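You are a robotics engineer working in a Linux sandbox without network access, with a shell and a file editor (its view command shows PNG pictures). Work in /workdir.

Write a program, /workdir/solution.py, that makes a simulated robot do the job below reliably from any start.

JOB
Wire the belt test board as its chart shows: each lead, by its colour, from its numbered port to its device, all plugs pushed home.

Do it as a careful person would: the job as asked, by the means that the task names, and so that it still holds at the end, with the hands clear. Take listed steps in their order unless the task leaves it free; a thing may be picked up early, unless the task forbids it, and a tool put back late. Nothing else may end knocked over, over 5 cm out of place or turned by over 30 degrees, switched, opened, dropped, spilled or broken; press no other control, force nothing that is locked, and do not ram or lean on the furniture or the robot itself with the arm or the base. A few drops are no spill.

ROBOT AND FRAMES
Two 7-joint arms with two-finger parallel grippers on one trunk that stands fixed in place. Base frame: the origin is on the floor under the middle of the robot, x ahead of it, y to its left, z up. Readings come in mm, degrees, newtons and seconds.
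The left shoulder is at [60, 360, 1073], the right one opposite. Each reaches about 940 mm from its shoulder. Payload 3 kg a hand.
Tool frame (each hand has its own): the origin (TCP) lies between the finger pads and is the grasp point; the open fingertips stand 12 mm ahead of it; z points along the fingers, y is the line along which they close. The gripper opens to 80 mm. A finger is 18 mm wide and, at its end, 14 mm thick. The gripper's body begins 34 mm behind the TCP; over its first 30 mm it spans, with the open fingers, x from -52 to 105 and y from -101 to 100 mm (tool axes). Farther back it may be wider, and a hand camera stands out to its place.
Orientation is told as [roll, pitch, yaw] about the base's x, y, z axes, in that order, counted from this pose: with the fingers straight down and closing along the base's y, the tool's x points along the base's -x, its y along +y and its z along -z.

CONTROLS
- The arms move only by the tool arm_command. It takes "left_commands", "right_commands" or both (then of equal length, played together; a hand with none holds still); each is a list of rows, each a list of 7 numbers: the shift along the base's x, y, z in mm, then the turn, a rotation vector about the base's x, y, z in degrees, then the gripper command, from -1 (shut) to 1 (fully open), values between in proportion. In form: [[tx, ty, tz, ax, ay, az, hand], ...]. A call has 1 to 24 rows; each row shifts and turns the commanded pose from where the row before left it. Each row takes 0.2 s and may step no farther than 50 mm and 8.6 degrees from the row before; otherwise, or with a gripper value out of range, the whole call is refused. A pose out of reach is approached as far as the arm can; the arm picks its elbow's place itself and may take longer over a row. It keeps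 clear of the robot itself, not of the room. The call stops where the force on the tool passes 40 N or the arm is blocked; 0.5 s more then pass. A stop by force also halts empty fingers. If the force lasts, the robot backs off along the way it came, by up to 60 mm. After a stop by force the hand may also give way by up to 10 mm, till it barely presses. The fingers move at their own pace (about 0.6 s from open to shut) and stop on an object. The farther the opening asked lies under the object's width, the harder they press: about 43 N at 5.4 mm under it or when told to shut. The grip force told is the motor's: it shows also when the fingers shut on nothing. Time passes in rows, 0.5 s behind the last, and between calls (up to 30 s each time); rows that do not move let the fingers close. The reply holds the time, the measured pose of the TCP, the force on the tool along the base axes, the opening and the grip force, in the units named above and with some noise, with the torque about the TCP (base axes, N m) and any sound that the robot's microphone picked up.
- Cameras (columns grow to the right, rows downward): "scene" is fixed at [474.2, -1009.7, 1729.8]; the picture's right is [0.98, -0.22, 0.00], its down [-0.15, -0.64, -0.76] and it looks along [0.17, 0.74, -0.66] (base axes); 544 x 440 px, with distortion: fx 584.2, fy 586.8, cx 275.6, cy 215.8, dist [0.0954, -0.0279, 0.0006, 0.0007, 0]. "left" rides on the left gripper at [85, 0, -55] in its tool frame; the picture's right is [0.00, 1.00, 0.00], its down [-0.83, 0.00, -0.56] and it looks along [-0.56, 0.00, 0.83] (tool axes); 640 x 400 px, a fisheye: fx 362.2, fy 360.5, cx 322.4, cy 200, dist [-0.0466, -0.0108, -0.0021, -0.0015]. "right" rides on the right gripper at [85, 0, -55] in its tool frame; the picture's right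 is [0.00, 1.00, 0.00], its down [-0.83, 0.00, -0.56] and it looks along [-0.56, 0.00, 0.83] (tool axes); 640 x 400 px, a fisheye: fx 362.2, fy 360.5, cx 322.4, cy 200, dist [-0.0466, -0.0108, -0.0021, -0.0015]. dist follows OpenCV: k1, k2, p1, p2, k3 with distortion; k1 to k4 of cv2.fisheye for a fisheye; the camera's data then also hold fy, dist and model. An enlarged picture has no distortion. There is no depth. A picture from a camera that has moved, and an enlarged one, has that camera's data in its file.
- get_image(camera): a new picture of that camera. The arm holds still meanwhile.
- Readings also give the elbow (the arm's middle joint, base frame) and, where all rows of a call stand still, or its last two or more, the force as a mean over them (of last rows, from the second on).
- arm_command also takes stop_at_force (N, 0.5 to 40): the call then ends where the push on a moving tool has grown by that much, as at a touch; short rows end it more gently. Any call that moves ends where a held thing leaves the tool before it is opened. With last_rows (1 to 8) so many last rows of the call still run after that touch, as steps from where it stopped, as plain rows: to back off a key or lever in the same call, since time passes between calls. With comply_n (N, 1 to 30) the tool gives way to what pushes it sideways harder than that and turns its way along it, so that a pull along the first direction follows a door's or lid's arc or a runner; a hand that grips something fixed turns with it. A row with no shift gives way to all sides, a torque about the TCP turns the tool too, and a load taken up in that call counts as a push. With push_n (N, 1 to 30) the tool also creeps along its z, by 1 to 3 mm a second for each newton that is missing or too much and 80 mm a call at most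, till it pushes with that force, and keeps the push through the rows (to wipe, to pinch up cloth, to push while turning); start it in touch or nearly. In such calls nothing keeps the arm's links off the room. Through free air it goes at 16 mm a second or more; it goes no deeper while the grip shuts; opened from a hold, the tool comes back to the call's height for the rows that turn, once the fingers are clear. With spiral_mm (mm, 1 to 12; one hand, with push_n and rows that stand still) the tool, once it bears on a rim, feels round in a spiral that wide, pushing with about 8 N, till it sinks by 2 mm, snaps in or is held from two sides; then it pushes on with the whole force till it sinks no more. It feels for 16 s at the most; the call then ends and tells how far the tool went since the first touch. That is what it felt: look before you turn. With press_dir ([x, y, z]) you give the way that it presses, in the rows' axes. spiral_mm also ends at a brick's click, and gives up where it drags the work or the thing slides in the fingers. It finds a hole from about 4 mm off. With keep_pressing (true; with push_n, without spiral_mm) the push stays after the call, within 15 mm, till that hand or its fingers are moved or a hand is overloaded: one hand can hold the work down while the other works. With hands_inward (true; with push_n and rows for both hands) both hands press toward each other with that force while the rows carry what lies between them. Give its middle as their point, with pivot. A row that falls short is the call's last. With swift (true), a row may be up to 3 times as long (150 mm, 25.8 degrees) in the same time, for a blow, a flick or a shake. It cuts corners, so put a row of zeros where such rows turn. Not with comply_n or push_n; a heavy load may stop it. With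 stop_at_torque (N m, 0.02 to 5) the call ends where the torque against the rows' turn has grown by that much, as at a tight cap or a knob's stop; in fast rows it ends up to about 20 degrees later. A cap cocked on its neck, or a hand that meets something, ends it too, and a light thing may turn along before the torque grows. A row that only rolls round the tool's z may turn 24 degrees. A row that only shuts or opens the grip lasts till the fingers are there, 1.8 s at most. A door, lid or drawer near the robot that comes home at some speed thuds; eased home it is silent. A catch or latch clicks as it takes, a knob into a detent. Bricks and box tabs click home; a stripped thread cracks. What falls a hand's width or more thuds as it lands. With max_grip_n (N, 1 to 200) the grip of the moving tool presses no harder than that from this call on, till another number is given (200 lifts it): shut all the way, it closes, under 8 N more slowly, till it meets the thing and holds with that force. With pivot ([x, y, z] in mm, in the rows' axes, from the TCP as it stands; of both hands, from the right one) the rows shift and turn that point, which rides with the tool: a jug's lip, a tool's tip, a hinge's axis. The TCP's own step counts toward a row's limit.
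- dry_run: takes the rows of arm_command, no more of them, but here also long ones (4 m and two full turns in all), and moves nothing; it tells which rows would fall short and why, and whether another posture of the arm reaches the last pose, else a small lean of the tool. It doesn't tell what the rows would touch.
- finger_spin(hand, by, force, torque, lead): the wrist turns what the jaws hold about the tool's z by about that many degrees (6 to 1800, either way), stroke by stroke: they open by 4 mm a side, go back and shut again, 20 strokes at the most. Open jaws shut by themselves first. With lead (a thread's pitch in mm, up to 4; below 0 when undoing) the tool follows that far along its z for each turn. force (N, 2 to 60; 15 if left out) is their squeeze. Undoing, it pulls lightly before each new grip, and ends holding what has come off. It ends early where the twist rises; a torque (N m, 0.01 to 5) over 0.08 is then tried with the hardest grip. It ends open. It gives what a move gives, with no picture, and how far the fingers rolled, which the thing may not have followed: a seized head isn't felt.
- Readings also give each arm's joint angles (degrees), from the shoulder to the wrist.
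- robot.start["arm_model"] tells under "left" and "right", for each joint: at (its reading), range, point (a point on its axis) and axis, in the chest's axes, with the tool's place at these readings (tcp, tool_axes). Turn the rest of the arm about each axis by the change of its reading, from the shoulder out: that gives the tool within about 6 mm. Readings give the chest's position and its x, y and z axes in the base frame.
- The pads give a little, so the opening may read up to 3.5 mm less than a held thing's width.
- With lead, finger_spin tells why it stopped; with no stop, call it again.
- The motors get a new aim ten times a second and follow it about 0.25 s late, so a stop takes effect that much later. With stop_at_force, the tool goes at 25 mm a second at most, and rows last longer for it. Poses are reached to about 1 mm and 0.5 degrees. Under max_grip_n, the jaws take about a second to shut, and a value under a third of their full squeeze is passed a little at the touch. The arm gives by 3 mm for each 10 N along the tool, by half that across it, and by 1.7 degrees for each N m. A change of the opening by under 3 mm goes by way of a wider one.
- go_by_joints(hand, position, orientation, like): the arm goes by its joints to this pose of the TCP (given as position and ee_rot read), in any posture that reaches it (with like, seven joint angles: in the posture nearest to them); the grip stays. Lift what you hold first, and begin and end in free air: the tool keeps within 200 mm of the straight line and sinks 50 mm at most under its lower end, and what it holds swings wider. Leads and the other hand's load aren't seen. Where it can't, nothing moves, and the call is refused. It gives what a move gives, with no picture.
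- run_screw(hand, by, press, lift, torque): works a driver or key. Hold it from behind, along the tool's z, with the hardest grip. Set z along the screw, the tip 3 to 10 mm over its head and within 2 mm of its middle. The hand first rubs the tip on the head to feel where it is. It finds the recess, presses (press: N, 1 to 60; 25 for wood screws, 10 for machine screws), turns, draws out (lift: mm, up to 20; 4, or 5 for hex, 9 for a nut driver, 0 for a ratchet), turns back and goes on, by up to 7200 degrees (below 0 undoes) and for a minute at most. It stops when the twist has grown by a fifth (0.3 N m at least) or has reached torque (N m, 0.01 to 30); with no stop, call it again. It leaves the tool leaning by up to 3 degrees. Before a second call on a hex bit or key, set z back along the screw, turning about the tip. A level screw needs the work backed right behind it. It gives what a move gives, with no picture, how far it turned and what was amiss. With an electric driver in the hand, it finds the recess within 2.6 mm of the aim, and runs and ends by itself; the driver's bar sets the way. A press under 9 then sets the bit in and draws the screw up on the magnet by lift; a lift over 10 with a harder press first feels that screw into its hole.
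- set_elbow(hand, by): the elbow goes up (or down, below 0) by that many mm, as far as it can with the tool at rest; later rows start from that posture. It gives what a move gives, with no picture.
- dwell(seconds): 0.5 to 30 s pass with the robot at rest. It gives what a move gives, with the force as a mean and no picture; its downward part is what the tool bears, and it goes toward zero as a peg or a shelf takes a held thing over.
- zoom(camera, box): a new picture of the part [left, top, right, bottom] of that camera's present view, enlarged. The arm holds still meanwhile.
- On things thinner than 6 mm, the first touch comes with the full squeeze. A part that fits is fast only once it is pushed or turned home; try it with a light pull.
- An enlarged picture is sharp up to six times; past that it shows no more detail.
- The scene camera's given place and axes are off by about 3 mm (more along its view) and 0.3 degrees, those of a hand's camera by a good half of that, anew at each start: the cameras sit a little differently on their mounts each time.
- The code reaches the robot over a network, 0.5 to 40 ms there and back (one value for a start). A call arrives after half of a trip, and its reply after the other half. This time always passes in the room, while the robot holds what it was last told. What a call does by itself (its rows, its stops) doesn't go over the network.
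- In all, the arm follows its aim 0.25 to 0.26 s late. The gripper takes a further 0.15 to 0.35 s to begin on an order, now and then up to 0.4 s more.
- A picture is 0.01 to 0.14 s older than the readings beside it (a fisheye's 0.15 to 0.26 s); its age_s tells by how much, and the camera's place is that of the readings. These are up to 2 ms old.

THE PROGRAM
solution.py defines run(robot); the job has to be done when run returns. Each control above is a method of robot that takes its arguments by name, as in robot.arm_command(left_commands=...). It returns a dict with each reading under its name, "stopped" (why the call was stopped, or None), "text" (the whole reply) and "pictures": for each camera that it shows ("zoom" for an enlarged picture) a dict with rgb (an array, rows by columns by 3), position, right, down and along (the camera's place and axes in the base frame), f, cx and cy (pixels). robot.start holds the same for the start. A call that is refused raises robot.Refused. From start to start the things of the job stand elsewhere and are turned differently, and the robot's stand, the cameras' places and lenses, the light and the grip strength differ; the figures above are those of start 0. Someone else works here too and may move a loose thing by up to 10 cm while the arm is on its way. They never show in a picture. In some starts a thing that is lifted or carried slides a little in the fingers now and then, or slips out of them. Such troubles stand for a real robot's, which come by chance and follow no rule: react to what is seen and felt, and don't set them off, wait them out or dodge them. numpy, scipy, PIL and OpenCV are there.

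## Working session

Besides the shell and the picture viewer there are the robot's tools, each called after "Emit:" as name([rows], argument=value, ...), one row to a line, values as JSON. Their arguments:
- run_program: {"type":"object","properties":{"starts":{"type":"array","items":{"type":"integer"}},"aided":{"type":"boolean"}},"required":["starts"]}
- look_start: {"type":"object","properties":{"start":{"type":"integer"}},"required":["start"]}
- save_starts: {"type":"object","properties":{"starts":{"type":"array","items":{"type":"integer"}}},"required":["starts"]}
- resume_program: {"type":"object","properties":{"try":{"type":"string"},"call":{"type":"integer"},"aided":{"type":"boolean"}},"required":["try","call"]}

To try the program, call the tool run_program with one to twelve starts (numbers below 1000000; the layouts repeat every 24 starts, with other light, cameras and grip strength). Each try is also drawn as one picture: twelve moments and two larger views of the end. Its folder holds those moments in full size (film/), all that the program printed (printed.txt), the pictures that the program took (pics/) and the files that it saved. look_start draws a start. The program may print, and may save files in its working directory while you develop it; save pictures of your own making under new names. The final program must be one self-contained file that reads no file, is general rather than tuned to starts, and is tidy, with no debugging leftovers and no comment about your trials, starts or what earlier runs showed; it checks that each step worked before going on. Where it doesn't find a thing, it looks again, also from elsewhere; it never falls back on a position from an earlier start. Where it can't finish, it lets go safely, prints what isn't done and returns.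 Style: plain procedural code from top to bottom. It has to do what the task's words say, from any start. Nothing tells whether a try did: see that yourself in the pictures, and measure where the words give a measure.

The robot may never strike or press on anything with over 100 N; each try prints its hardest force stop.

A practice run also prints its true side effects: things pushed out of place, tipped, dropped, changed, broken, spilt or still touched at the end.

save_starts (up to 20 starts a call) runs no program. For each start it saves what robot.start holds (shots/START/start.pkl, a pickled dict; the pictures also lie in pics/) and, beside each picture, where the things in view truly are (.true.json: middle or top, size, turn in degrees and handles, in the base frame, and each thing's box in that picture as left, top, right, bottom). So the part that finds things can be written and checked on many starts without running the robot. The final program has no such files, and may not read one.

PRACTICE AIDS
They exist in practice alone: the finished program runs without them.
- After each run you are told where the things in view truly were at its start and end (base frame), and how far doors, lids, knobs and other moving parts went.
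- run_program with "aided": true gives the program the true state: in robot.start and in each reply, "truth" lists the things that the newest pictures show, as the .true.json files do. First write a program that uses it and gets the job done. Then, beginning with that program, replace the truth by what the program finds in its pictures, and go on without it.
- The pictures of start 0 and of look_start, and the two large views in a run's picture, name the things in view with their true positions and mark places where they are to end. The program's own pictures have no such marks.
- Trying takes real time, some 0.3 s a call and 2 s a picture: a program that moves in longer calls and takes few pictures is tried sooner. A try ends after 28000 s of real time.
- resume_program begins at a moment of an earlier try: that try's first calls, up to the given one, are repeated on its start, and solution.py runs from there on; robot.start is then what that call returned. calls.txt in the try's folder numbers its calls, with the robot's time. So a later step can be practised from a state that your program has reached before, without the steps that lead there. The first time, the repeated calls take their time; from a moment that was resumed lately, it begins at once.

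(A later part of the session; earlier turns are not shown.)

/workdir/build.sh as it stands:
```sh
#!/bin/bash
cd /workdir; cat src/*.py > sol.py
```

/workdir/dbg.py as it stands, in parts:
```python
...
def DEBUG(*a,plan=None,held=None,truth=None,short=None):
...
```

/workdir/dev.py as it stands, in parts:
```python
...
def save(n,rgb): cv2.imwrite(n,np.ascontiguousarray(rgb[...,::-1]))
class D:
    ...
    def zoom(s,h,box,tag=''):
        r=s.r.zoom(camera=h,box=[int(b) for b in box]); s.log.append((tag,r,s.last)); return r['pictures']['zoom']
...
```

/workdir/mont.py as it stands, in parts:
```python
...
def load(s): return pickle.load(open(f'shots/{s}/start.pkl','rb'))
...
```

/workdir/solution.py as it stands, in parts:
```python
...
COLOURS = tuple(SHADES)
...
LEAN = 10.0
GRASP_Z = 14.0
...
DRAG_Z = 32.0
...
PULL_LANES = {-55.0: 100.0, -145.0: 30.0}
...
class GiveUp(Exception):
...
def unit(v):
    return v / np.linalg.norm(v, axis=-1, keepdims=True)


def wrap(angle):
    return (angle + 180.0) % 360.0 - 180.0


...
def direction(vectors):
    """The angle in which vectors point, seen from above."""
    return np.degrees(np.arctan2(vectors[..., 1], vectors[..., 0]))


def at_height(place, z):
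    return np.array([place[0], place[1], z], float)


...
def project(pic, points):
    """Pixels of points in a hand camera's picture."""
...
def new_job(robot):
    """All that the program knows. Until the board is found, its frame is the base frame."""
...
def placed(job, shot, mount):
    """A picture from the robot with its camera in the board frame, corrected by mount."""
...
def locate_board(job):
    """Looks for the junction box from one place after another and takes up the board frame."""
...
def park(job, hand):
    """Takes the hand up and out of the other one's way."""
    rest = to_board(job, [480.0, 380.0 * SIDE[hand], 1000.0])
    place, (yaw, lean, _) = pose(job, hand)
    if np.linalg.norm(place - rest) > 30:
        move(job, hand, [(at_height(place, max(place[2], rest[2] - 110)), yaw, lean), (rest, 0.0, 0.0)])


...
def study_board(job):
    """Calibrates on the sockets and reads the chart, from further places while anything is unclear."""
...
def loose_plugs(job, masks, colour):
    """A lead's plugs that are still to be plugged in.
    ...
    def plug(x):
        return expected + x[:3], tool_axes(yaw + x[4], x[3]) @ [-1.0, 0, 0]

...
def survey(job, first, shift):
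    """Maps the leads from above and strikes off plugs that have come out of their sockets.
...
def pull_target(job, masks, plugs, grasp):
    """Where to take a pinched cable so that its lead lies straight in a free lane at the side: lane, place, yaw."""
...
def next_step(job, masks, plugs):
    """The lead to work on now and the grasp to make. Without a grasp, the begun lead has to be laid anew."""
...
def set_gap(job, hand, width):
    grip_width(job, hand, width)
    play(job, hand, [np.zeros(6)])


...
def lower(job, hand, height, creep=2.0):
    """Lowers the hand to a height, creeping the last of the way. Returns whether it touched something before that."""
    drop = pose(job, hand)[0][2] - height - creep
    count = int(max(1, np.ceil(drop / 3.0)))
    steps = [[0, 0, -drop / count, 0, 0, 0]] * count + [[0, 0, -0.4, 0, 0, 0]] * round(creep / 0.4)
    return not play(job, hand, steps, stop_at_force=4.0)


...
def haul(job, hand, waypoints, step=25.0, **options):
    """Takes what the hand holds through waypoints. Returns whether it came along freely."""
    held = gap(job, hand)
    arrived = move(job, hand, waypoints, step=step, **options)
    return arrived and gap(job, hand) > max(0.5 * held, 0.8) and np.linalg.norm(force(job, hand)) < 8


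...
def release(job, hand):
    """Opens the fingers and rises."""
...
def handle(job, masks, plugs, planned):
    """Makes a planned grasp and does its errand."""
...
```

```bash
cd /workdir; nproc; (timeout 100 python3 t_pull.py 034 039 049 052 | sort -k2.2,2n -s | cut -c1-150); python3 -c "
from PIL import Image
fs=['052_start173/pics/073_right','052_start173/pics/090_right','052_start173/pics/087_right','052_start173/pics/067_right']
out=Image.new('RGB',(1280,800))
for i,f in enumerate(fs): out.paste(Image.open('runs/'+f+'.png').rotate(180),(i%2*640,i//2*400))
out.save('v173b.png')
"; ls runs/052_start173/film; grep ELBOW runs/052_start173/log.txt | head
```

```text
2
034_start100 L4 n1 blue b235 cov1 near (241, 47, 'g') moved [('g', 128), ('g', 129)] own after [(-89, -490), (-29, -510)]
034_start102 L6 n1 green b245 cov0 near (235, 36, 'b') moved [] own after [(-124, -427), (-200, -434)]
034_start102 L6 n2 blue b235 cov0 near (105, 60, 'g') moved [] own after [(-94, -508), (-24, -500)]
034_start103 L7 n1 blue b235 cov0 near (177, 89, 'g') moved [] own after [(-96, -228), (-53, -241)]
034_start103 L7 n2 blue b235 cov0 near (178, 90, 'g') moved [] own after [(-62, -503)]
034_start103 L7 n3 green b235 cov0 near (85, 81, 'b') moved [] own after [(-95, -427), (-203, -455)]
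034_start104 L8 n1 blue b235 cov0 near (320, 82, 'g') moved [] own after [(-88, -499), (-26, -496)]
034_start104 L8 n2 green b245 cov0 near (98, 92, 'b') moved [] own after [(-111, -433), (-192, -434)]
034_start107 L11 n1 green b245 cov0 near (318, 97, 'b') moved [] own after [(-118, -432), (-195, -436)]
034_start107 L11 n2 blue b235 cov0 near (88, 65, 'g') moved [] own after [(-98, -507), (-5, -504)]
034_start108 L12 n1 blue b225 cov0 near (308, 77, 'g') moved [] own after [(-79, -503), (-11, -499)]
034_start108 L12 n2 green b235 cov0 near (177, 155, 'b') moved [] own after [(-139, -426), (-214, -437)]
034_start112 L16 n1 blue b245 cov0 near (251, 58, 'g') moved [] own after [(-89, -508), (-18, -496)]
034_start112 L16 n2 green b235 cov0 near (178, 172, 'b') moved [] own after [(-218, -414), (-232, -435)]
034_start113 L17 n1 blue b245 cov0 near (306, 76, 'g') moved [] own after [(-87, -507), (-16, -499)]
034_start113 L17 n2 green b245 cov0 near (114, 105, 'b') moved [] own after [(-117, -431), (-209, -437)]
034_start114 L18 n1 green b235 cov0 near (341, 99, 'b') moved [('b', 111), ('b', 111)] own after [(-89, -502), (-32, -509)]
034_start114 L18 n6 blue b235 cov1 near (25, 16, 'g') moved [('g', 57)] own after [(-96, -418), (-170, -439)]
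034_start117 L21 n1 blue b235 cov0 near (314, 70, 'g') moved [('g', 169), ('g', 161)] own after [(-142, -514), (-52, -505)]
034_start117 L21 n2 green b185 cov1 near (14, 15, 'b') moved [] own after [(-89, -287), (-41, -287)]
034_start117 L21 n3 green b185 cov1 near (13, 15, 'b') moved [('b', 84)] own after [(-74, -425), (-197, -414)]
034_start119 L23 n1 blue b235 cov0 near (208, 40, 'g') moved [] own after [(13, -509), (-3, -486)]
034_start119 L23 n2 green b235 cov0 near (243, 213, 'b') moved [] own after [(-176, -432), (-196, -434)]
034_start98 L2 n1 blue b235 cov0 near (220, 33, 'g') moved [] own after [(-122, -509), (-20, -505)]
034_start98 L2 n2 green b245 cov0 near (115, 100, 'b') moved [('b', 31)] own after [(-121, -433), (-206, -439)]
039_start120 L0 n1 blue b235 cov0 near (220, 51, 'g') moved [] own after [(-113, -509), (-53, -506)]
039_start120 L0 n2 green b235 cov0 near (177, 172, 'b') moved [] own after [(-144, -432)]
039_start121 L1 n1 blue b245 cov0 near (308, 88, 'g') moved [] own after [(-80, -511), (1, -502)]
039_start121 L1 n2 green b245 cov0 near (169, 152, 'b') moved [] own after [(-125, -431), (-193, -434)]
039_start123 L3 n1 blue b225 cov0 near (115, 59, 'g') moved [] own after [(-84, -496), (-44, -516)]
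039_start123 L3 n2 green b235 cov0 near (67, 48, 'b') moved [] own after [(-94, -433), (-192, -432)]
039_start124 L4 n1 blue b235 cov1 near (242, 47, 'g') moved [('g', 119), ('g', 119)] own after [(-14, -511), (-85, -488)]
039_start124 L4 n10 green b245 cov1 near (117, 13, 'b') moved [('b', 48)] own after [(-79, -416), (-101, -416)]
039_start129 L9 n1 blue b235 cov0 near (231, 58, 'g') moved [] own after [(-104, -508), (-44, -499)]
039_start129 L9 n2 green b235 cov0 near (156, 139, 'b') moved [('b', 61)] own after [(-63, -514)]
039_start131 L11 n1 green b245 cov0 near (318, 98, 'b') moved [] own after [(-129, -426), (-197, -436)]
039_start131 L11 n2 blue b235 cov0 near (97, 73, 'g') moved [] own after [(-96, -510), (6, -499)]
039_start133 L13 n1 blue b235 cov0 near (280, 58, 'g') moved [] own after [(-4, -509), (-25, -490)]
039_start133 L13 n2 green b235 cov0 near (228, 205, 'b') moved [] own after [(-180, -428), (-198, -435)]
039_start137 L17 n1 blue b225 cov0 near (306, 75, 'g') moved [] own after [(-85, -505), (-43, -498)]
039_start137 L17 n2 green b245 cov0 near (114, 105, 'b') moved [] own after [(-123, -411), (-105, -429)]
039_start138 L18 n1 green b235 cov0 near (340, 99, 'b') moved [('b', 65), ('b', 63)] own after [(-16, -503), (-100, -505)]
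039_start138 L18 n2 blue b235 cov1 near (30, 25, 'g') moved [('g', 83)] own after [(-136, -430), (-68, -440)]
039_start140 L20 n1 green b235 cov1 near (277, 50, 'b') moved [('b', 94), ('b', 75)] own after [(-194, -432), (-163, -446)]
039_start140 L20 n2 blue b245 cov1 near (68, 11, 'g') moved [('g', 27)] own after [(-89, -502), (-64, -504)]
039_start141 L21 n1 blue b235 cov0 near (314, 70, 'g') moved [('g', 170), ('g', 157)] own after [(-128, -513), (-47, -505)]
039_start141 L21 n2 green b185 cov1 near (12, 17, 'b') moved [('b', 62), ('b', 85)] own after [(-53, -437), (-217, -412)]
039_start142 L22 n1 blue b235 cov0 near (254, 67, 'g') moved [] own after [(-17, -501), (-35, -484)]
039_start142 L22 n2 green b235 cov0 near (212, 188, 'b') moved [] own after [(-190, -422), (-206, -434)]
049_start144 L0 n1 blue b225 cov0 near (220, 51, 'g') moved [] own after [(-120, -507), (-47, -501)]
049_start144 L0 n2 green b235 cov0 near (171, 166, 'b') moved [] own after [(-145, -428), (-232, -429)]
049_start145 L1 n1 blue b245 cov0 near (307, 88, 'g') moved [] own after [(-95, -513), (-1, -501)]
049_start145 L1 n2 green b245 cov0 near (158, 143, 'b') moved [] own after [(-107, -432), (-200, -436)]
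049_start148 L4 n1 blue b235 cov1 near (242, 47, 'g') moved [('g', 144), ('g', 143)] own after [(-16, -512), (-100, -492)]
049_start149 L5 n1 blue b235 cov0 near (188, 60, 'g') moved [] own after [(-112, -507), (-1, -505)]
049_start149 L5 n2 green b235 cov0 near (144, 127, 'b') moved [] own after [(-185, -420), (-204, -430)]
049_start150 L6 n1 green b245 cov0 near (236, 36, 'b') moved [] own after [(-111, -432), (-198, -434)]
049_start150 L6 n2 blue b235 cov0 near (91, 49, 'g') moved [] own after [(-95, -505), (-9, -503)]
049_start154 L10 n1 green b235 cov0 near (204, 62, 'b') moved [] own after [(-128, -415), (-109, -430)]
049_start154 L10 n2 blue b225 cov1 near (104, 61, 'g') moved [] own after [(-88, -509), (0, -506)]
049_start155 L11 n1 green b245 cov0 near (318, 98, 'b') moved [] own after [(-124, -431), (-200, -438)]
049_start155 L11 n2 blue b235 cov0 near (93, 70, 'g') moved [] own after [(-30, -493), (-9, -502)]
049_start157 L13 n1 blue b235 cov0 near (280, 57, 'g') moved [] own after [(-105, -505), (-40, -498)]
049_start157 L13 n2 green b235 cov0 near (163, 145, 'b') moved [] own after [(-124, -429), (-192, -434)]
049_start159 L15 n1 blue b235 cov0 near (282, 59, 'g') moved [] own after [(-104, -508), (-34, -496)]
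049_start159 L15 n2 green b245 cov0 near (164, 147, 'b') moved [] own after [(-111, -422), (-205, -441)]
049_start160 L16 n1 blue b245 cov0 near (250, 57, 'g') moved [] own after [(-83, -504), (-6, -497)]
049_start160 L16 n2 green b235 cov0 near (181, 174, 'b') moved [] own after [(-95, -435), (-215, -436)]
049_start162 L18 n1 green b235 cov0 near (341, 99, 'b') moved [('b', 111), ('b', 109)] own after [(-98, -502), (-5, -500)]
049_start162 L18 n4 blue b185 cov1 near (311, 250, 'g') moved [] own after [(-69, -107), (-168, -224)]
049_start162 L18 n5 blue b195 cov2 near (315, 246, 'g') moved [] own after [(-168, -208), (-72, -106)]
049_start162 L18 n6 blue b205 cov1 near (323, 243, 'g') moved [] own after [(-168, -208), (-69, -108)]
049_start162 L18 n7 blue b195 cov1 near (323, 244, 'g') moved [] own after [(-174, -202), (-70, -107)]
049_start162 L18 n8 blue b175 cov1 near (327, 245, 'g') moved [] own after [(-76, -182), (-172, -578)]
049_start162 L18 n9 blue b205 cov1 near (89, 47, 'g') moved [] own after [(-63, -179), (-171, -583)]
049_start162 L18 n10 blue b165 cov1 near (92, 51, 'g') moved [] own after [(-60, -177), (-170, -581)]
049_start162 L18 n11 blue b195 cov1 near (93, 50, 'g') moved [] own after [(-63, -179), (-171, -583)]
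049_start162 L18 n12 blue b125 cov1 near (91, 50, 'g') moved [] own after [(-60, -179), (-161, -592)]
049_start162 L18 n13 blue b125 cov1 near (90, 50, 'g') moved [] own after [(-60, -179), (-161, -590)]
049_start162 L18 n14 blue b125 cov1 near (90, 49, 'g') moved [] own after [(-189, -430), (-35, -197)]
049_start162 L18 n15 blue b235 cov3 near (141, 72, 'g') moved [] own after [(-67, -354)]
049_start162 L18 n18 blue b175 cov0 near (91, 41, 'g') moved [('g', 57)] own after [(-127, -420)]
049_start165 L21 n1 blue b235 cov0 near (313, 70, 'g') moved [('g', 163), ('g', 156)] own after [(-54, -504), (-158, -521)]
049_start165 L21 n2 green b185 cov1 near (12, 15, 'b') moved [('b', 88), ('b', 54)] own after [(-143, -416), (-66, -438)]
052_start168 L0 n1 blue b225 cov0 near (220, 51, 'g') moved [] own after [(-123, -511), (-48, -504)]
052_start168 L0 n2 green b235 cov0 near (172, 167, 'b') moved [('b', 37)] own after [(-101, -481)]
052_start169 L1 n1 blue b245 cov0 near (307, 87, 'g') moved [] own after [(-3, -498), (-90, -516)]
052_start169 L1 n2 green b245 cov0 near (161, 147, 'b') moved [] own after [(-134, -427), (-208, -440)]
052_start172 L4 n1 blue b235 cov1 near (242, 47, 'g') moved [('g', 105), ('g', 106)] own after [(-29, -510), (-78, -488)]
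052_start172 L4 n8 green b235 cov1 near (99, 11, 'b') moved [('b', 62)] own after [(-133, -424), (-114, -437)]
052_start173 L5 n1 blue b245 cov0 near (188, 60, 'g') moved [] own after [(-108, -509), (-38, -503)]
052_start173 L5 n2 green b235 cov0 near (149, 131, 'b') moved [] own after []
052_start178 L10 n1 green b235 cov0 near (204, 62, 'b') moved [] own after [(-114, -430), (-193, -434)]
052_start178 L10 n2 blue b225 cov1 near (110, 66, 'g') moved [] own after [(-92, -511), (-7, -500)]
052_start179 L11 n1 green b245 cov0 near (317, 97, 'b') moved [] own after [(-117, -432), (-194, -436)]
052_start179 L11 n2 blue b235 cov0 near (87, 64, 'g') moved [] own after [(-86, -507), (-13, -501)]
052_start181 L13 n1 blue b235 cov0 near (280, 57, 'g') moved [] own after [(-100, -502), (-25, -501)]
052_start181 L13 n2 green b245 cov0 near (167, 148, 'b') moved [] own after [(-117, -427), (-197, -439)]
052_start183 L15 n1 blue b235 cov0 near (282, 59, 'g') moved [] own after [(-106, -508), (7, -500)]
052_start183 L15 n2 green b245 cov0 near (162, 145, 'b') moved [] own after [(-148, -411), (-128, -424)]
052_start184 L16 n1 blue b245 cov0 near (250, 56, 'g') moved [] own after [(-84, -505), (-10, -501)]
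052_start184 L16 n2 green b235 cov0 near (181, 174, 'b') moved [] own after [(-168, -381)]
052_start186 L18 n1 green b235 cov0 near (340, 99, 'b') moved [('b', 109), ('b', 102)] own after [(-97, -500), (-33, -498)]
052_start186 L18 n2 blue b185 cov1 near (14, 17, 'g') moved [] own after [(-52, -568)]
00_0s.png
01_28s.png
02_70s.png
03_96s.png
04_140s.png
05_175s.png
06_253s.png
07_314s.png
08_442s.png
09_554s.png
10_722s.png
11_794s.png
ELBOW n6 arm_command [270.3, 440.2, 1309.3] [45.9, -378.7, 1398.8] [679.8, 379.1, 855.4] [0.0, -15.2, -15.2]
ELBOW n49 arm_command [50.1, 348.1, 1401.3] [334.6, -501.1, 1183.8] [479.6, 379.9, 999.6] [-0.2, 0.2, 0.0]
ELBOW n50 arm_command [50.1, 348.1, 1401.3] [334.6, -501.1, 1183.8] [479.6, 379.9, 999.5] [-0.2, 0.2, 0.0]
ELBOW n65 arm_command [49.8, 348.9, 1400.7] [286.2, -501.0, 1263.4] [481.1, 380.5, 1000.1] [0.2, -0.1, 0.1]
ELBOW n66 arm_command [49.8, 348.9, 1400.7] [284.9, -500.3, 1263.3] [480.9, 380.5, 1000.2] [0.2, -0.1, 0.1]
ELBOW n67 arm_command [49.8, 348.9, 1400.7] [291.3, -502.1, 1252.3] [480.9, 380.5, 1000.2] [0.2, -0.1, 0.1]
ELBOW n68 arm_command [49.8, 348.9, 1400.7] [291.3, -502.1, 1252.3] [480.9, 380.5, 1000.2] [0.2, -0.1, 0.1]
```

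View /workdir/v173b.png

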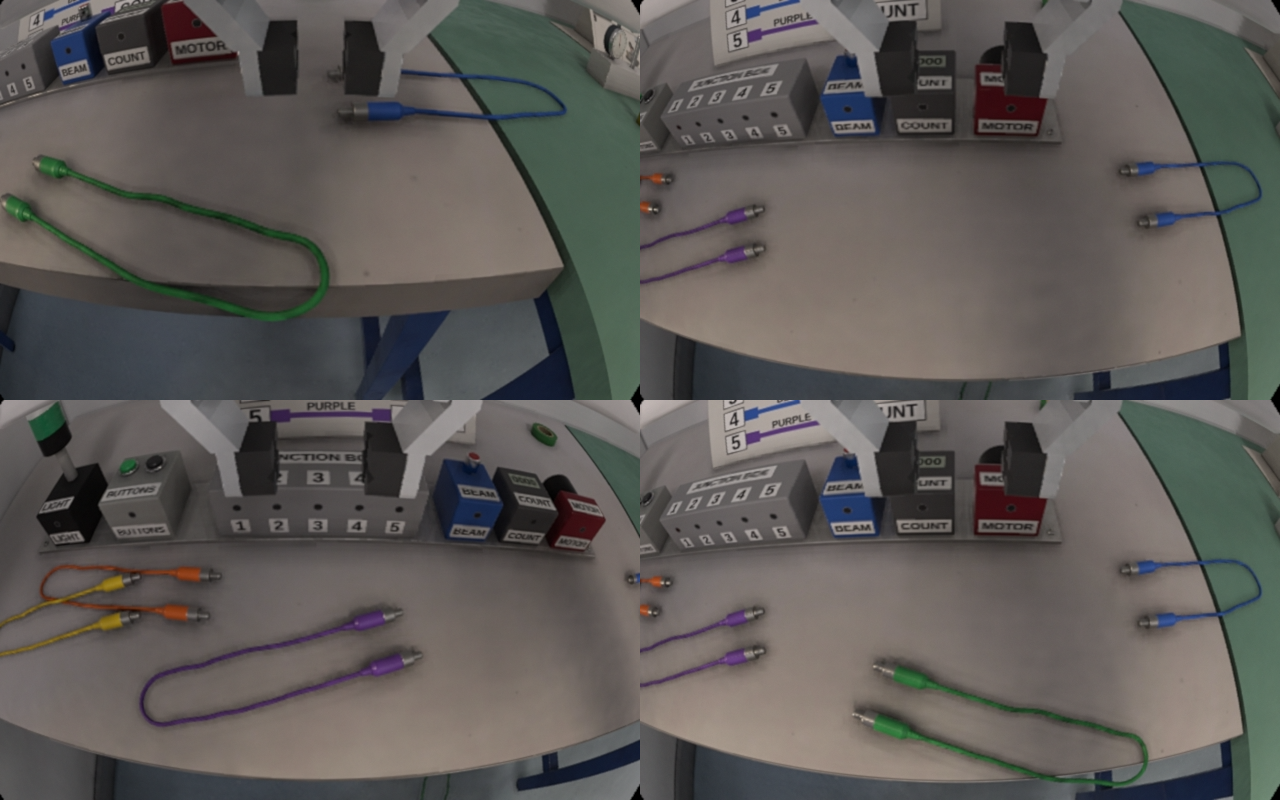

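```bash
cd /workdir; cat exp.sh; ls ex | tail -8; cat $(ls -t ex/*.py | head -1); sed -n 110,288p src/a_base.py
```

```text
#!/bin/bash
# exp.sh file.py : solution.py = sol.py + experiment
cd /workdir; ./build.sh; (echo "import sys; sys.path.insert(0,'/workdir')"; cat sol.py; echo; cat $1; cat <<EOF

import dbg
_run0 = run
def run(robot): return _run0(dbg.Spy(robot))
EOF
) > solution.py
replay.py
straight.py
touch.py
tow1.py
tow2.py
tow2_body.py
tow2_par.py
watch.py
import time, pickle
SN = []
def snap(job, tag, y):
    pic = placed(job, pickle.load(open('/workdir/shots/1/start.pkl', 'rb'))['pictures']['scene'], np.zeros(6))
    c = project(pic, np.array([-170.0, y, 110.0]))
    z = job.robot.zoom(camera='scene', box=[int(c[0]-100), int(c[1]-100), int(c[0]+100), int(c[1]+100)])['pictures']['zoom']['rgb']
    im = cv2.resize(z[..., ::-1], (320, 320), interpolation=cv2.INTER_AREA); cv2.putText(im, tag, (3, 14), 0, .45, (0, 0, 255), 1); SN.append(im)
def sheet(n, name='watch.png'):
    S = SN + [0 * SN[0]] * (-len(SN) % n)
    cv2.imwrite(name, np.vstack([np.hstack(S[i:i + n]) for i in range(0, len(S), n)]))
def truth_of(job, colour):
    out = job.robot.get_image(camera="scene"); t = out.get('truth')
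    t = t.get('things', t) if isinstance(t, dict) else t
    if isinstance(t, dict): t = [x for v in t.values() for x in (v.get('things', []) if isinstance(v, dict) else v)]
    P = [to_board(job, x['centre']) for x in t if x['name'].startswith(colour) and 'plug' in x['name']]
    L = [to_board(job, x['centre']).round().astype(int).tolist() for x in t if x['name'].startswith(colour) and 'lead' in x['name']]
    return (min(P, key=lambda p: p[2]).round().astype(int).tolist() if P else None), L[:1]
def far(job):
    out = job.robot.zoom(camera='scene', box=[100, 60, 400, 300]); t = out.get('truth')
    t = t.get('things', t) if isinstance(t, dict) else t
    if isinstance(t, dict): t = [x for v in t.values() for x in (v.get('things', []) if isinstance(v, dict) else v)]
    P = [x for x in t if x['name'].startswith('purple') and 'plug' in x['name']]
    return min(P, key=lambda p: p['centre'][2]) if P else None
def snap(job, tag, y, r=55, z=30.0):
    pic = placed(job, job.robot.get_image(camera='scene')['pictures']['scene'], np.zeros(6)) if not SN else snap.pic
    snap.pic = pic
    c = project(pic, np.array([-150.0, y, z]))
    z = job.robot.zoom(camera='scene', box=[int(c[0]-r), int(c[1]-r), int(c[0]+r), int(c[1]+r)])['pictures']['zoom']['rgb']
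    im = cv2.resize(z[..., ::-1], (230, 190), interpolation=cv2.INTER_AREA); cv2.putText(im, tag, (3, 14), 0, .45, (0, 0, 255), 1); SN.append(im)
def run(robot):
    job, masks = dbg.load('/workdir/runs/039_start121/closer03.pkl')
    job.robot = robot; job.reading = robot.start; job.grip['right'] = -1.0
    plugs = [p for c in COLOURS for p in loose_plugs(job, masks, c)]
    hand, socket = 'right', -255.0
    plan = tow_plan(job, masks, plugs, 'purple', 1, hand, socket)
    failed = False
    for dx in DXS:
        risks = Record(overhanging=failed, may_snag=False, outside=np.array([-BENCH_DEPTH - 60.0, socket, 130.0]))
        hoist(job, hand, plan.top, risks)
        x, span = plan.top[0] + 15, plan.top[1] - socket
        fall = [(np.array([plan.top[0] + dx, socket + 0.89 * span, TOW_Z - 40]), 0.0, TOW_LEAN),
                (np.array([x, socket + 0.23 * span, TOW_Z - 12 - 0.6 * abs(span)]), 0.0, (TOW_LEAN + LEAN) / 2),
                ready_pose(job, hand, socket)]
        steps = np.array(steps_through(job, hand, fall, 20.0))
        for part in np.split(steps, [len(steps) - 16]):
            play(job, hand, part)
            snap(job, 'dx %d z %d' % (dx, pose(job, hand)[0][2]), socket + 270, 80)
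        far, lead = truth_of(job, 'purple')
        print(dx, far, lead)
        failed = bool(lead and lead[0][2] < -5) or bool(far and far[2] < -10)
    sheet(6)
DXS = (55, -35, 55, -35, 55, -10)
def turn_z(yaw):
    return Rotation.from_euler("z", yaw, degrees=True).as_matrix()


def tool_axes(yaw, lean, roll=0.0):
    """The tool's axes as columns. The hand faces along yaw, leans back by lean and to its right by roll."""
    turn = Rotation.from_euler("yxz", [-lean, roll, yaw], degrees=True)
    return turn.as_matrix() @ np.diag([-1.0, 1.0, -1.0])


def project(pic, points):
    """Pixels of points in a hand camera's picture."""
    q = (np.asarray(points, float) - pic.position) @ pic.axes.T
    if pic.dist is None:
        scale = 1.0 / np.maximum(q[..., 2], 1e-3)
    else:
        r = np.hypot(q[..., 0], q[..., 1]) + 1e-9
        t = np.arctan2(r, q[..., 2])
        scale = t * np.polyval([*pic.dist[::-1], 1.0], np.minimum(t, 1.1) ** 2) / r
    return q[..., :2] * scale[..., None] * pic.focal + pic.centre


def rays(pic, pixels):
    """Unit lines of sight through pixels."""
    xy = (np.asarray(pixels, float) - pic.centre) / pic.focal
    r = np.linalg.norm(xy, axis=-1, keepdims=True) + 1e-9
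    t = np.arctan(r)
    if pic.dist is not None:
        for _ in range(20):
            t = r / np.polyval([*pic.dist[::-1], 1.0], np.minimum(t, 1.1) ** 2)
    return np.concatenate([xy / r * np.sin(t), np.cos(t)], -1) @ pic.axes


def sample(image, pixels):
    """The image's values at a 2D array of pixels; zero outside it."""
    uv = np.clip(pixels, -9999, 9999).astype(np.float32)
    return cv2.remap(image, uv[..., 0], uv[..., 1], cv2.INTER_LINEAR)


def face_points(ys, zs):
    """A grid of points on the board's front plane, a row for each z."""
    y, z = np.meshgrid(ys, zs)
    return np.stack([np.zeros_like(y), y, z], -1)


def likeness(a, b):
    """The correlation of two arrays."""
    a, b = a - a.mean(), b - b.mean()
    return float((a * b).sum() / (np.linalg.norm(a) * np.linalg.norm(b) + 1e-9))


# ---------------------------------------------------------------- arms and cameras

def new_job(robot):
    """All that the program knows. Until the board is found, its frame is the base frame."""
    return Record(robot=robot, reading=robot.start, origin=np.zeros(3), board_yaw=0.0, wiring=None, touch_z=None,
                  grip={hand: 1.0 for hand in HANDS}, mount={hand: np.zeros(6) for hand in HANDS}, white={},
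                  plugged={colour: [] for colour in COLOURS}, lanes={colour: [] for colour in COLOURS},
                  shifts={colour: [] for colour in COLOURS}, bends={colour: 1 for colour in COLOURS},
                  misses=[], laid=[])


def to_board(job, point):
    return (np.asarray(point, float) - job.origin) @ turn_z(job.board_yaw)


def bearing(job, hand, place):
    """The direction of a place from the hand's shoulder, and its level distance."""
    away = (place - to_board(job, SHOULDER * [1, SIDE[hand], 1]))[..., :2]
    return direction(away), np.linalg.norm(away, axis=-1)


def pose(job, hand):
    """The hand's place and its (yaw, lean, roll); the yaw is counted on past half a turn with the wrist."""
    place = to_board(job, job.reading[hand + "_position"])
    turn = Rotation.from_euler("xyz", job.reading[hand + "_ee_rot"], degrees=True)
    pitch, roll, yaw = turn.as_euler("yxz", degrees=True)
    wound = SIDE[hand] * job.reading[hand + "_joint angles"][6] + bearing(job, hand, place)[0]
    return place, np.array([wound + wrap(yaw - job.board_yaw - wound), -pitch, roll])


def force(job, hand):
    return np.array(job.reading[hand + "_force"]) @ turn_z(job.board_yaw)


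def gap(job, hand):
    return job.reading[hand + "_finger_gap"]


def play(job, hand, steps, **options):
    """Plays steps (shift and turn, board axes). Returns whether they ran to their end."""
    to_base = turn_z(job.board_yaw)
    rows = [[*map(float, to_base @ s[:3]), *map(float, to_base @ s[3:]), job.grip[hand]]
            for s in np.asarray(steps, float)]
    for first in range(0, len(rows), 24):
        aim = job.reading[hand + "_position"] + np.sum(rows[first:first + 24], 0)[:3]
        job.reading = job.robot.arm_command(**{hand + "_commands": rows[first:first + 24]}, **options)
        if job.reading["stopped"] or np.linalg.norm(job.reading[hand + "_position"] - aim) > 25:
            DEBUG("short", short=job.reading)
            return False
    return True


def steps_through(job, hand, waypoints, step):
    """Steps from the hand's pose through waypoints (place, yaw, lean and perhaps roll)."""
    place, angles = pose(job, hand)
    steps = []
    for target, *attitude in waypoints:
        shift, turn = target - place, np.array([*attitude, 0.0][:3]) - angles
        count = int(max(1, np.ceil(np.linalg.norm(shift) / step),
                        np.ceil(np.abs(turn).sum() / min(8.0, 3.0 + step / 7))))
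        for i in range(count):
            change = tool_axes(*(angles + turn * (i + 1) / count)) @ tool_axes(*(angles + turn * i / count)).T
            steps.append([*(shift / count), *Rotation.from_matrix(change).as_rotvec(degrees=True)])
        place, angles = place + shift, angles + turn
    return steps


def move(job, hand, waypoints, step=45.0, rest=0, **options):
    """Goes through waypoints, then stands still for rest rows. Returns whether it got there."""
    ran = play(job, hand, steps_through(job, hand, waypoints, step) + [np.zeros(6)] * rest, **options)
    return ran and np.linalg.norm(pose(job, hand)[0] - waypoints[-1][0]) < 12


def trim(job, hand, place, yaw, lean, roll=0.0, within=0.35):
    """Takes out what a move has left of its error."""
    for _ in range(4):
        now, angles = pose(job, hand)
        if np.linalg.norm(place - now) < within and np.abs(angles - [yaw, lean, roll]).max() < 0.35:
            break
        if not move(job, hand, [(place, yaw, lean, roll)], step=10.0):
            return False
    return True


def is_twisted(job, hand):
    """Whether the upper arm has turned so far about itself that the elbow may swing out."""
    return abs(job.reading[hand + "_joint angles"][2]) > 30


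def take_posture(job, hand, yaw):
    """Turns the hand to a yaw on the spot, by the joints, and leaves the arm in its ordinary posture.

    Left to itself, the arm shares a turn among its joints and swings its elbow out."""
    now_yaw, lean, roll = pose(job, hand)[1]
    joints = job.reading[hand + "_joint angles"]
    turn = Rotation.from_euler("yxz", [-lean, roll, yaw + job.board_yaw], degrees=True)
    try:
        job.reading = job.robot.go_by_joints(hand=hand, position=list(job.reading[hand + "_position"]),
                                             orientation=turn.as_euler("xyz", degrees=True).tolist(),
                                             like=[*POSTURE, float(joints[6] + SIDE[hand] * (yaw - now_yaw))])
        DEBUG("unwind", hand, np.round(joints), np.round(job.reading[hand + "_joint angles"]), job.reading["stopped"])
    except job.robot.Refused as refusal:
        print("The arm keeps its posture:", refusal)


def placed(job, shot, mount):
    """A picture from the robot with its camera in the board frame, corrected by mount."""
    axes = np.array([shot["right"], shot["down"], shot["along"]], float) @ turn_z(job.board_yaw)
    return Record(rgb=shot["rgb"], grey=shot.get("grey"), position=to_board(job, shot["position"]) + mount[:3] @ axes,
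                  axes=Rotation.from_rotvec(mount[3:], degrees=True).as_matrix() @ axes,
                  focal=np.array([shot["f"], shot.get("fy", shot["f"])]),
                  centre=np.array([shot["cx"], shot["cy"]]),
                  dist=shot["dist"] if shot.get("model") == "fisheye" else None)


def shoot(job, hand, box=None):
    """A new picture as the robot gives it, enlarged if a box is named."""
    if box is None:
        shot = job.robot.get_image(camera=hand)["pictures"][hand]
    else:
        shot = job.robot.zoom(camera=hand, box=[int(b) for b in box])["pictures"]["zoom"]
    return dict(shot, hand=hand, grey=shot["rgb"].astype(np.float32).mean(-1))


def look(job, hand, box=None):
    return placed(job, shoot(job, hand, box), job.mount[hand])
```

```bash
cd /workdir; cat runs/052_start173/pics/000_scene.json | head -c 600; cat > ex/pull_head.py <<'EOF'
import glob, json
SN = []
def start_number(robot):
    f = robot.start['pictures']['scene']['f']; p = robot.start['pictures']['scene']['position']
    for j in glob.glob('/workdir/runs/0[2-5]*_start*/pics/000_scene.json'):
        d = json.load(open(j)); d = d.get('camera', d) if isinstance(d.get('camera'), dict) else d
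        if abs(d['f'] - f) < .06 and np.linalg.norm(np.array(d['position']) - p) < .3: return int(j.split('start')[1].split('/')[0])
    return -1
def snap(job, tag):
    pic = placed(job, job.robot.start['pictures']['scene'], np.zeros(6))
    c = project(pic, np.array([-130.0, -480, 10]))
    b = [int(c[0]-95), int(min(c[1], 440-110)-110), int(c[0]+95), int(min(c[1], 440-110)+110)]
    z = job.robot.zoom(camera='scene', box=b)['pictures']['zoom']['rgb']
    im = cv2.resize(z[..., ::-1], (250, 290), interpolation=cv2.INTER_AREA); cv2.putText(im, tag, (3, 14), 0, .45, (0, 0, 255), 1); SN.append(im)
def sheet(n, name='watch.png'):
    S = SN + [0 * SN[0]] * (-len(SN) % n)
    cv2.imwrite(name, np.vstack([np.hstack(S[i:i + n]) for i in range(0, len(S), n)]))
EOF
cat > ex/pull_body.py <<'EOF'
V = {}
def pull_aside(job, masks, plugs, grasp):
    lane, place, yaw = pull_target(job, masks, plugs, grasp)
    hand = grasp.hand
    second = any(job.lanes.values())
    job.lanes[grasp.plug.colour].append(lane)
    sn = snap if second else lambda *a: None
    up = at_height(grasp.place, DRAG_Z)
    inward = np.clip(min(PULL_LANES) - up[0], 0, None) * np.array([1.0, grasp.errand.side, 0])
    if V['v'] and second:
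        up = at_height(grasp.place, 19.0); place = at_height(place, 19.0)
        tail = np.mean([p.place for p in plugs if p.colour == grasp.plug.colour], 0)
        tail[2] = 19.0
        length, first = np.linalg.norm(tail - up), direction(tail - up)
        mid = up + inward * [1.25, 0.3, 0]
        way = []
        for p in [*np.linspace(up, mid, 5), *np.linspace(mid, place, 6)[1:]]:
            tail = p + length * unit(tail - p)
            way.append((p, grasp.yaw + wrap(direction(tail - p) - first), LEAN))
        haul(job, hand, way[:1], step=15.0); sn(job, 'up')
        haul(job, hand, way[1:5], step=15.0); sn(job, 'in')
        haul(job, hand, way[5:], step=15.0); sn(job, 'end')
    else:
        haul(job, hand, [(up, grasp.yaw, LEAN)], step=15.0); sn(job, 'up')
        haul(job, hand, [(up + inward, grasp.yaw, LEAN)], step=15.0); sn(job, 'in')
        haul(job, hand, [(place, yaw, LEAN)], step=15.0); sn(job, 'end')
        lower(job, hand, GRASP_Z + 3)
    sn(job, 'low')
    set_gap(job, hand, 26); sn(job, 'open')
    release(job, hand); sn(job, 'risen')
def run(robot):
    job = new_job(robot)
    n = start_number(robot); V['v'] = n in (149, 160, 144, 120, 119)
    print(n, V)
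    park(job, "right"); locate_board(job); study_board(job)
    for k in range(3):
        masks = survey(job, "right", 0.0)
        plugs = [plug for colour in COLOURS for plug in loose_plugs(job, masks, colour)]
        colour, grasp = next_step(job, masks, plugs)
        DEBUG("plan", plan=(job, masks, plugs, grasp))
        if k == 2 or not grasp or grasp.errand.kind != 'pull': break
        handle(job, masks, plugs, grasp)
    print([(p.colour[0], *p.place[:2].round().astype(int).tolist()) for p in plugs if p.colour in ('green', 'blue')])
    if SN: sheet(6)
EOF
cat ex/pull_head.py ex/pull_body.py > ex/pull.py; ./exp.sh ex/pull.py; python3 -c "
import solution as S,pickle,glob
from types import SimpleNamespace as R
import json
d=json.load(open('runs/052_start173/pics/000_scene.json'));print(d.keys())
print(S.start_number(R(start={'pictures':{'scene':d}})))"
```

```text
{"position": [443.2, -655.8, 1509.6], "right": [0.9241, -0.3821, 0.0], "down": [-0.2677, -0.6474, -0.7136], "along": [0.2727, 0.6594, -0.7006], "f": 441.2, "cx": 275.6, "cy": 215.8, "fy": 443.2, "dist": [0.0954, -0.0279, 0.0006, 0.0007, 0], "model": "radial", "age_s": 0.089}dict_keys(['position', 'right', 'down', 'along', 'f', 'cx', 'cy', 'fy', 'dist', 'model', 'age_s'])
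173
```

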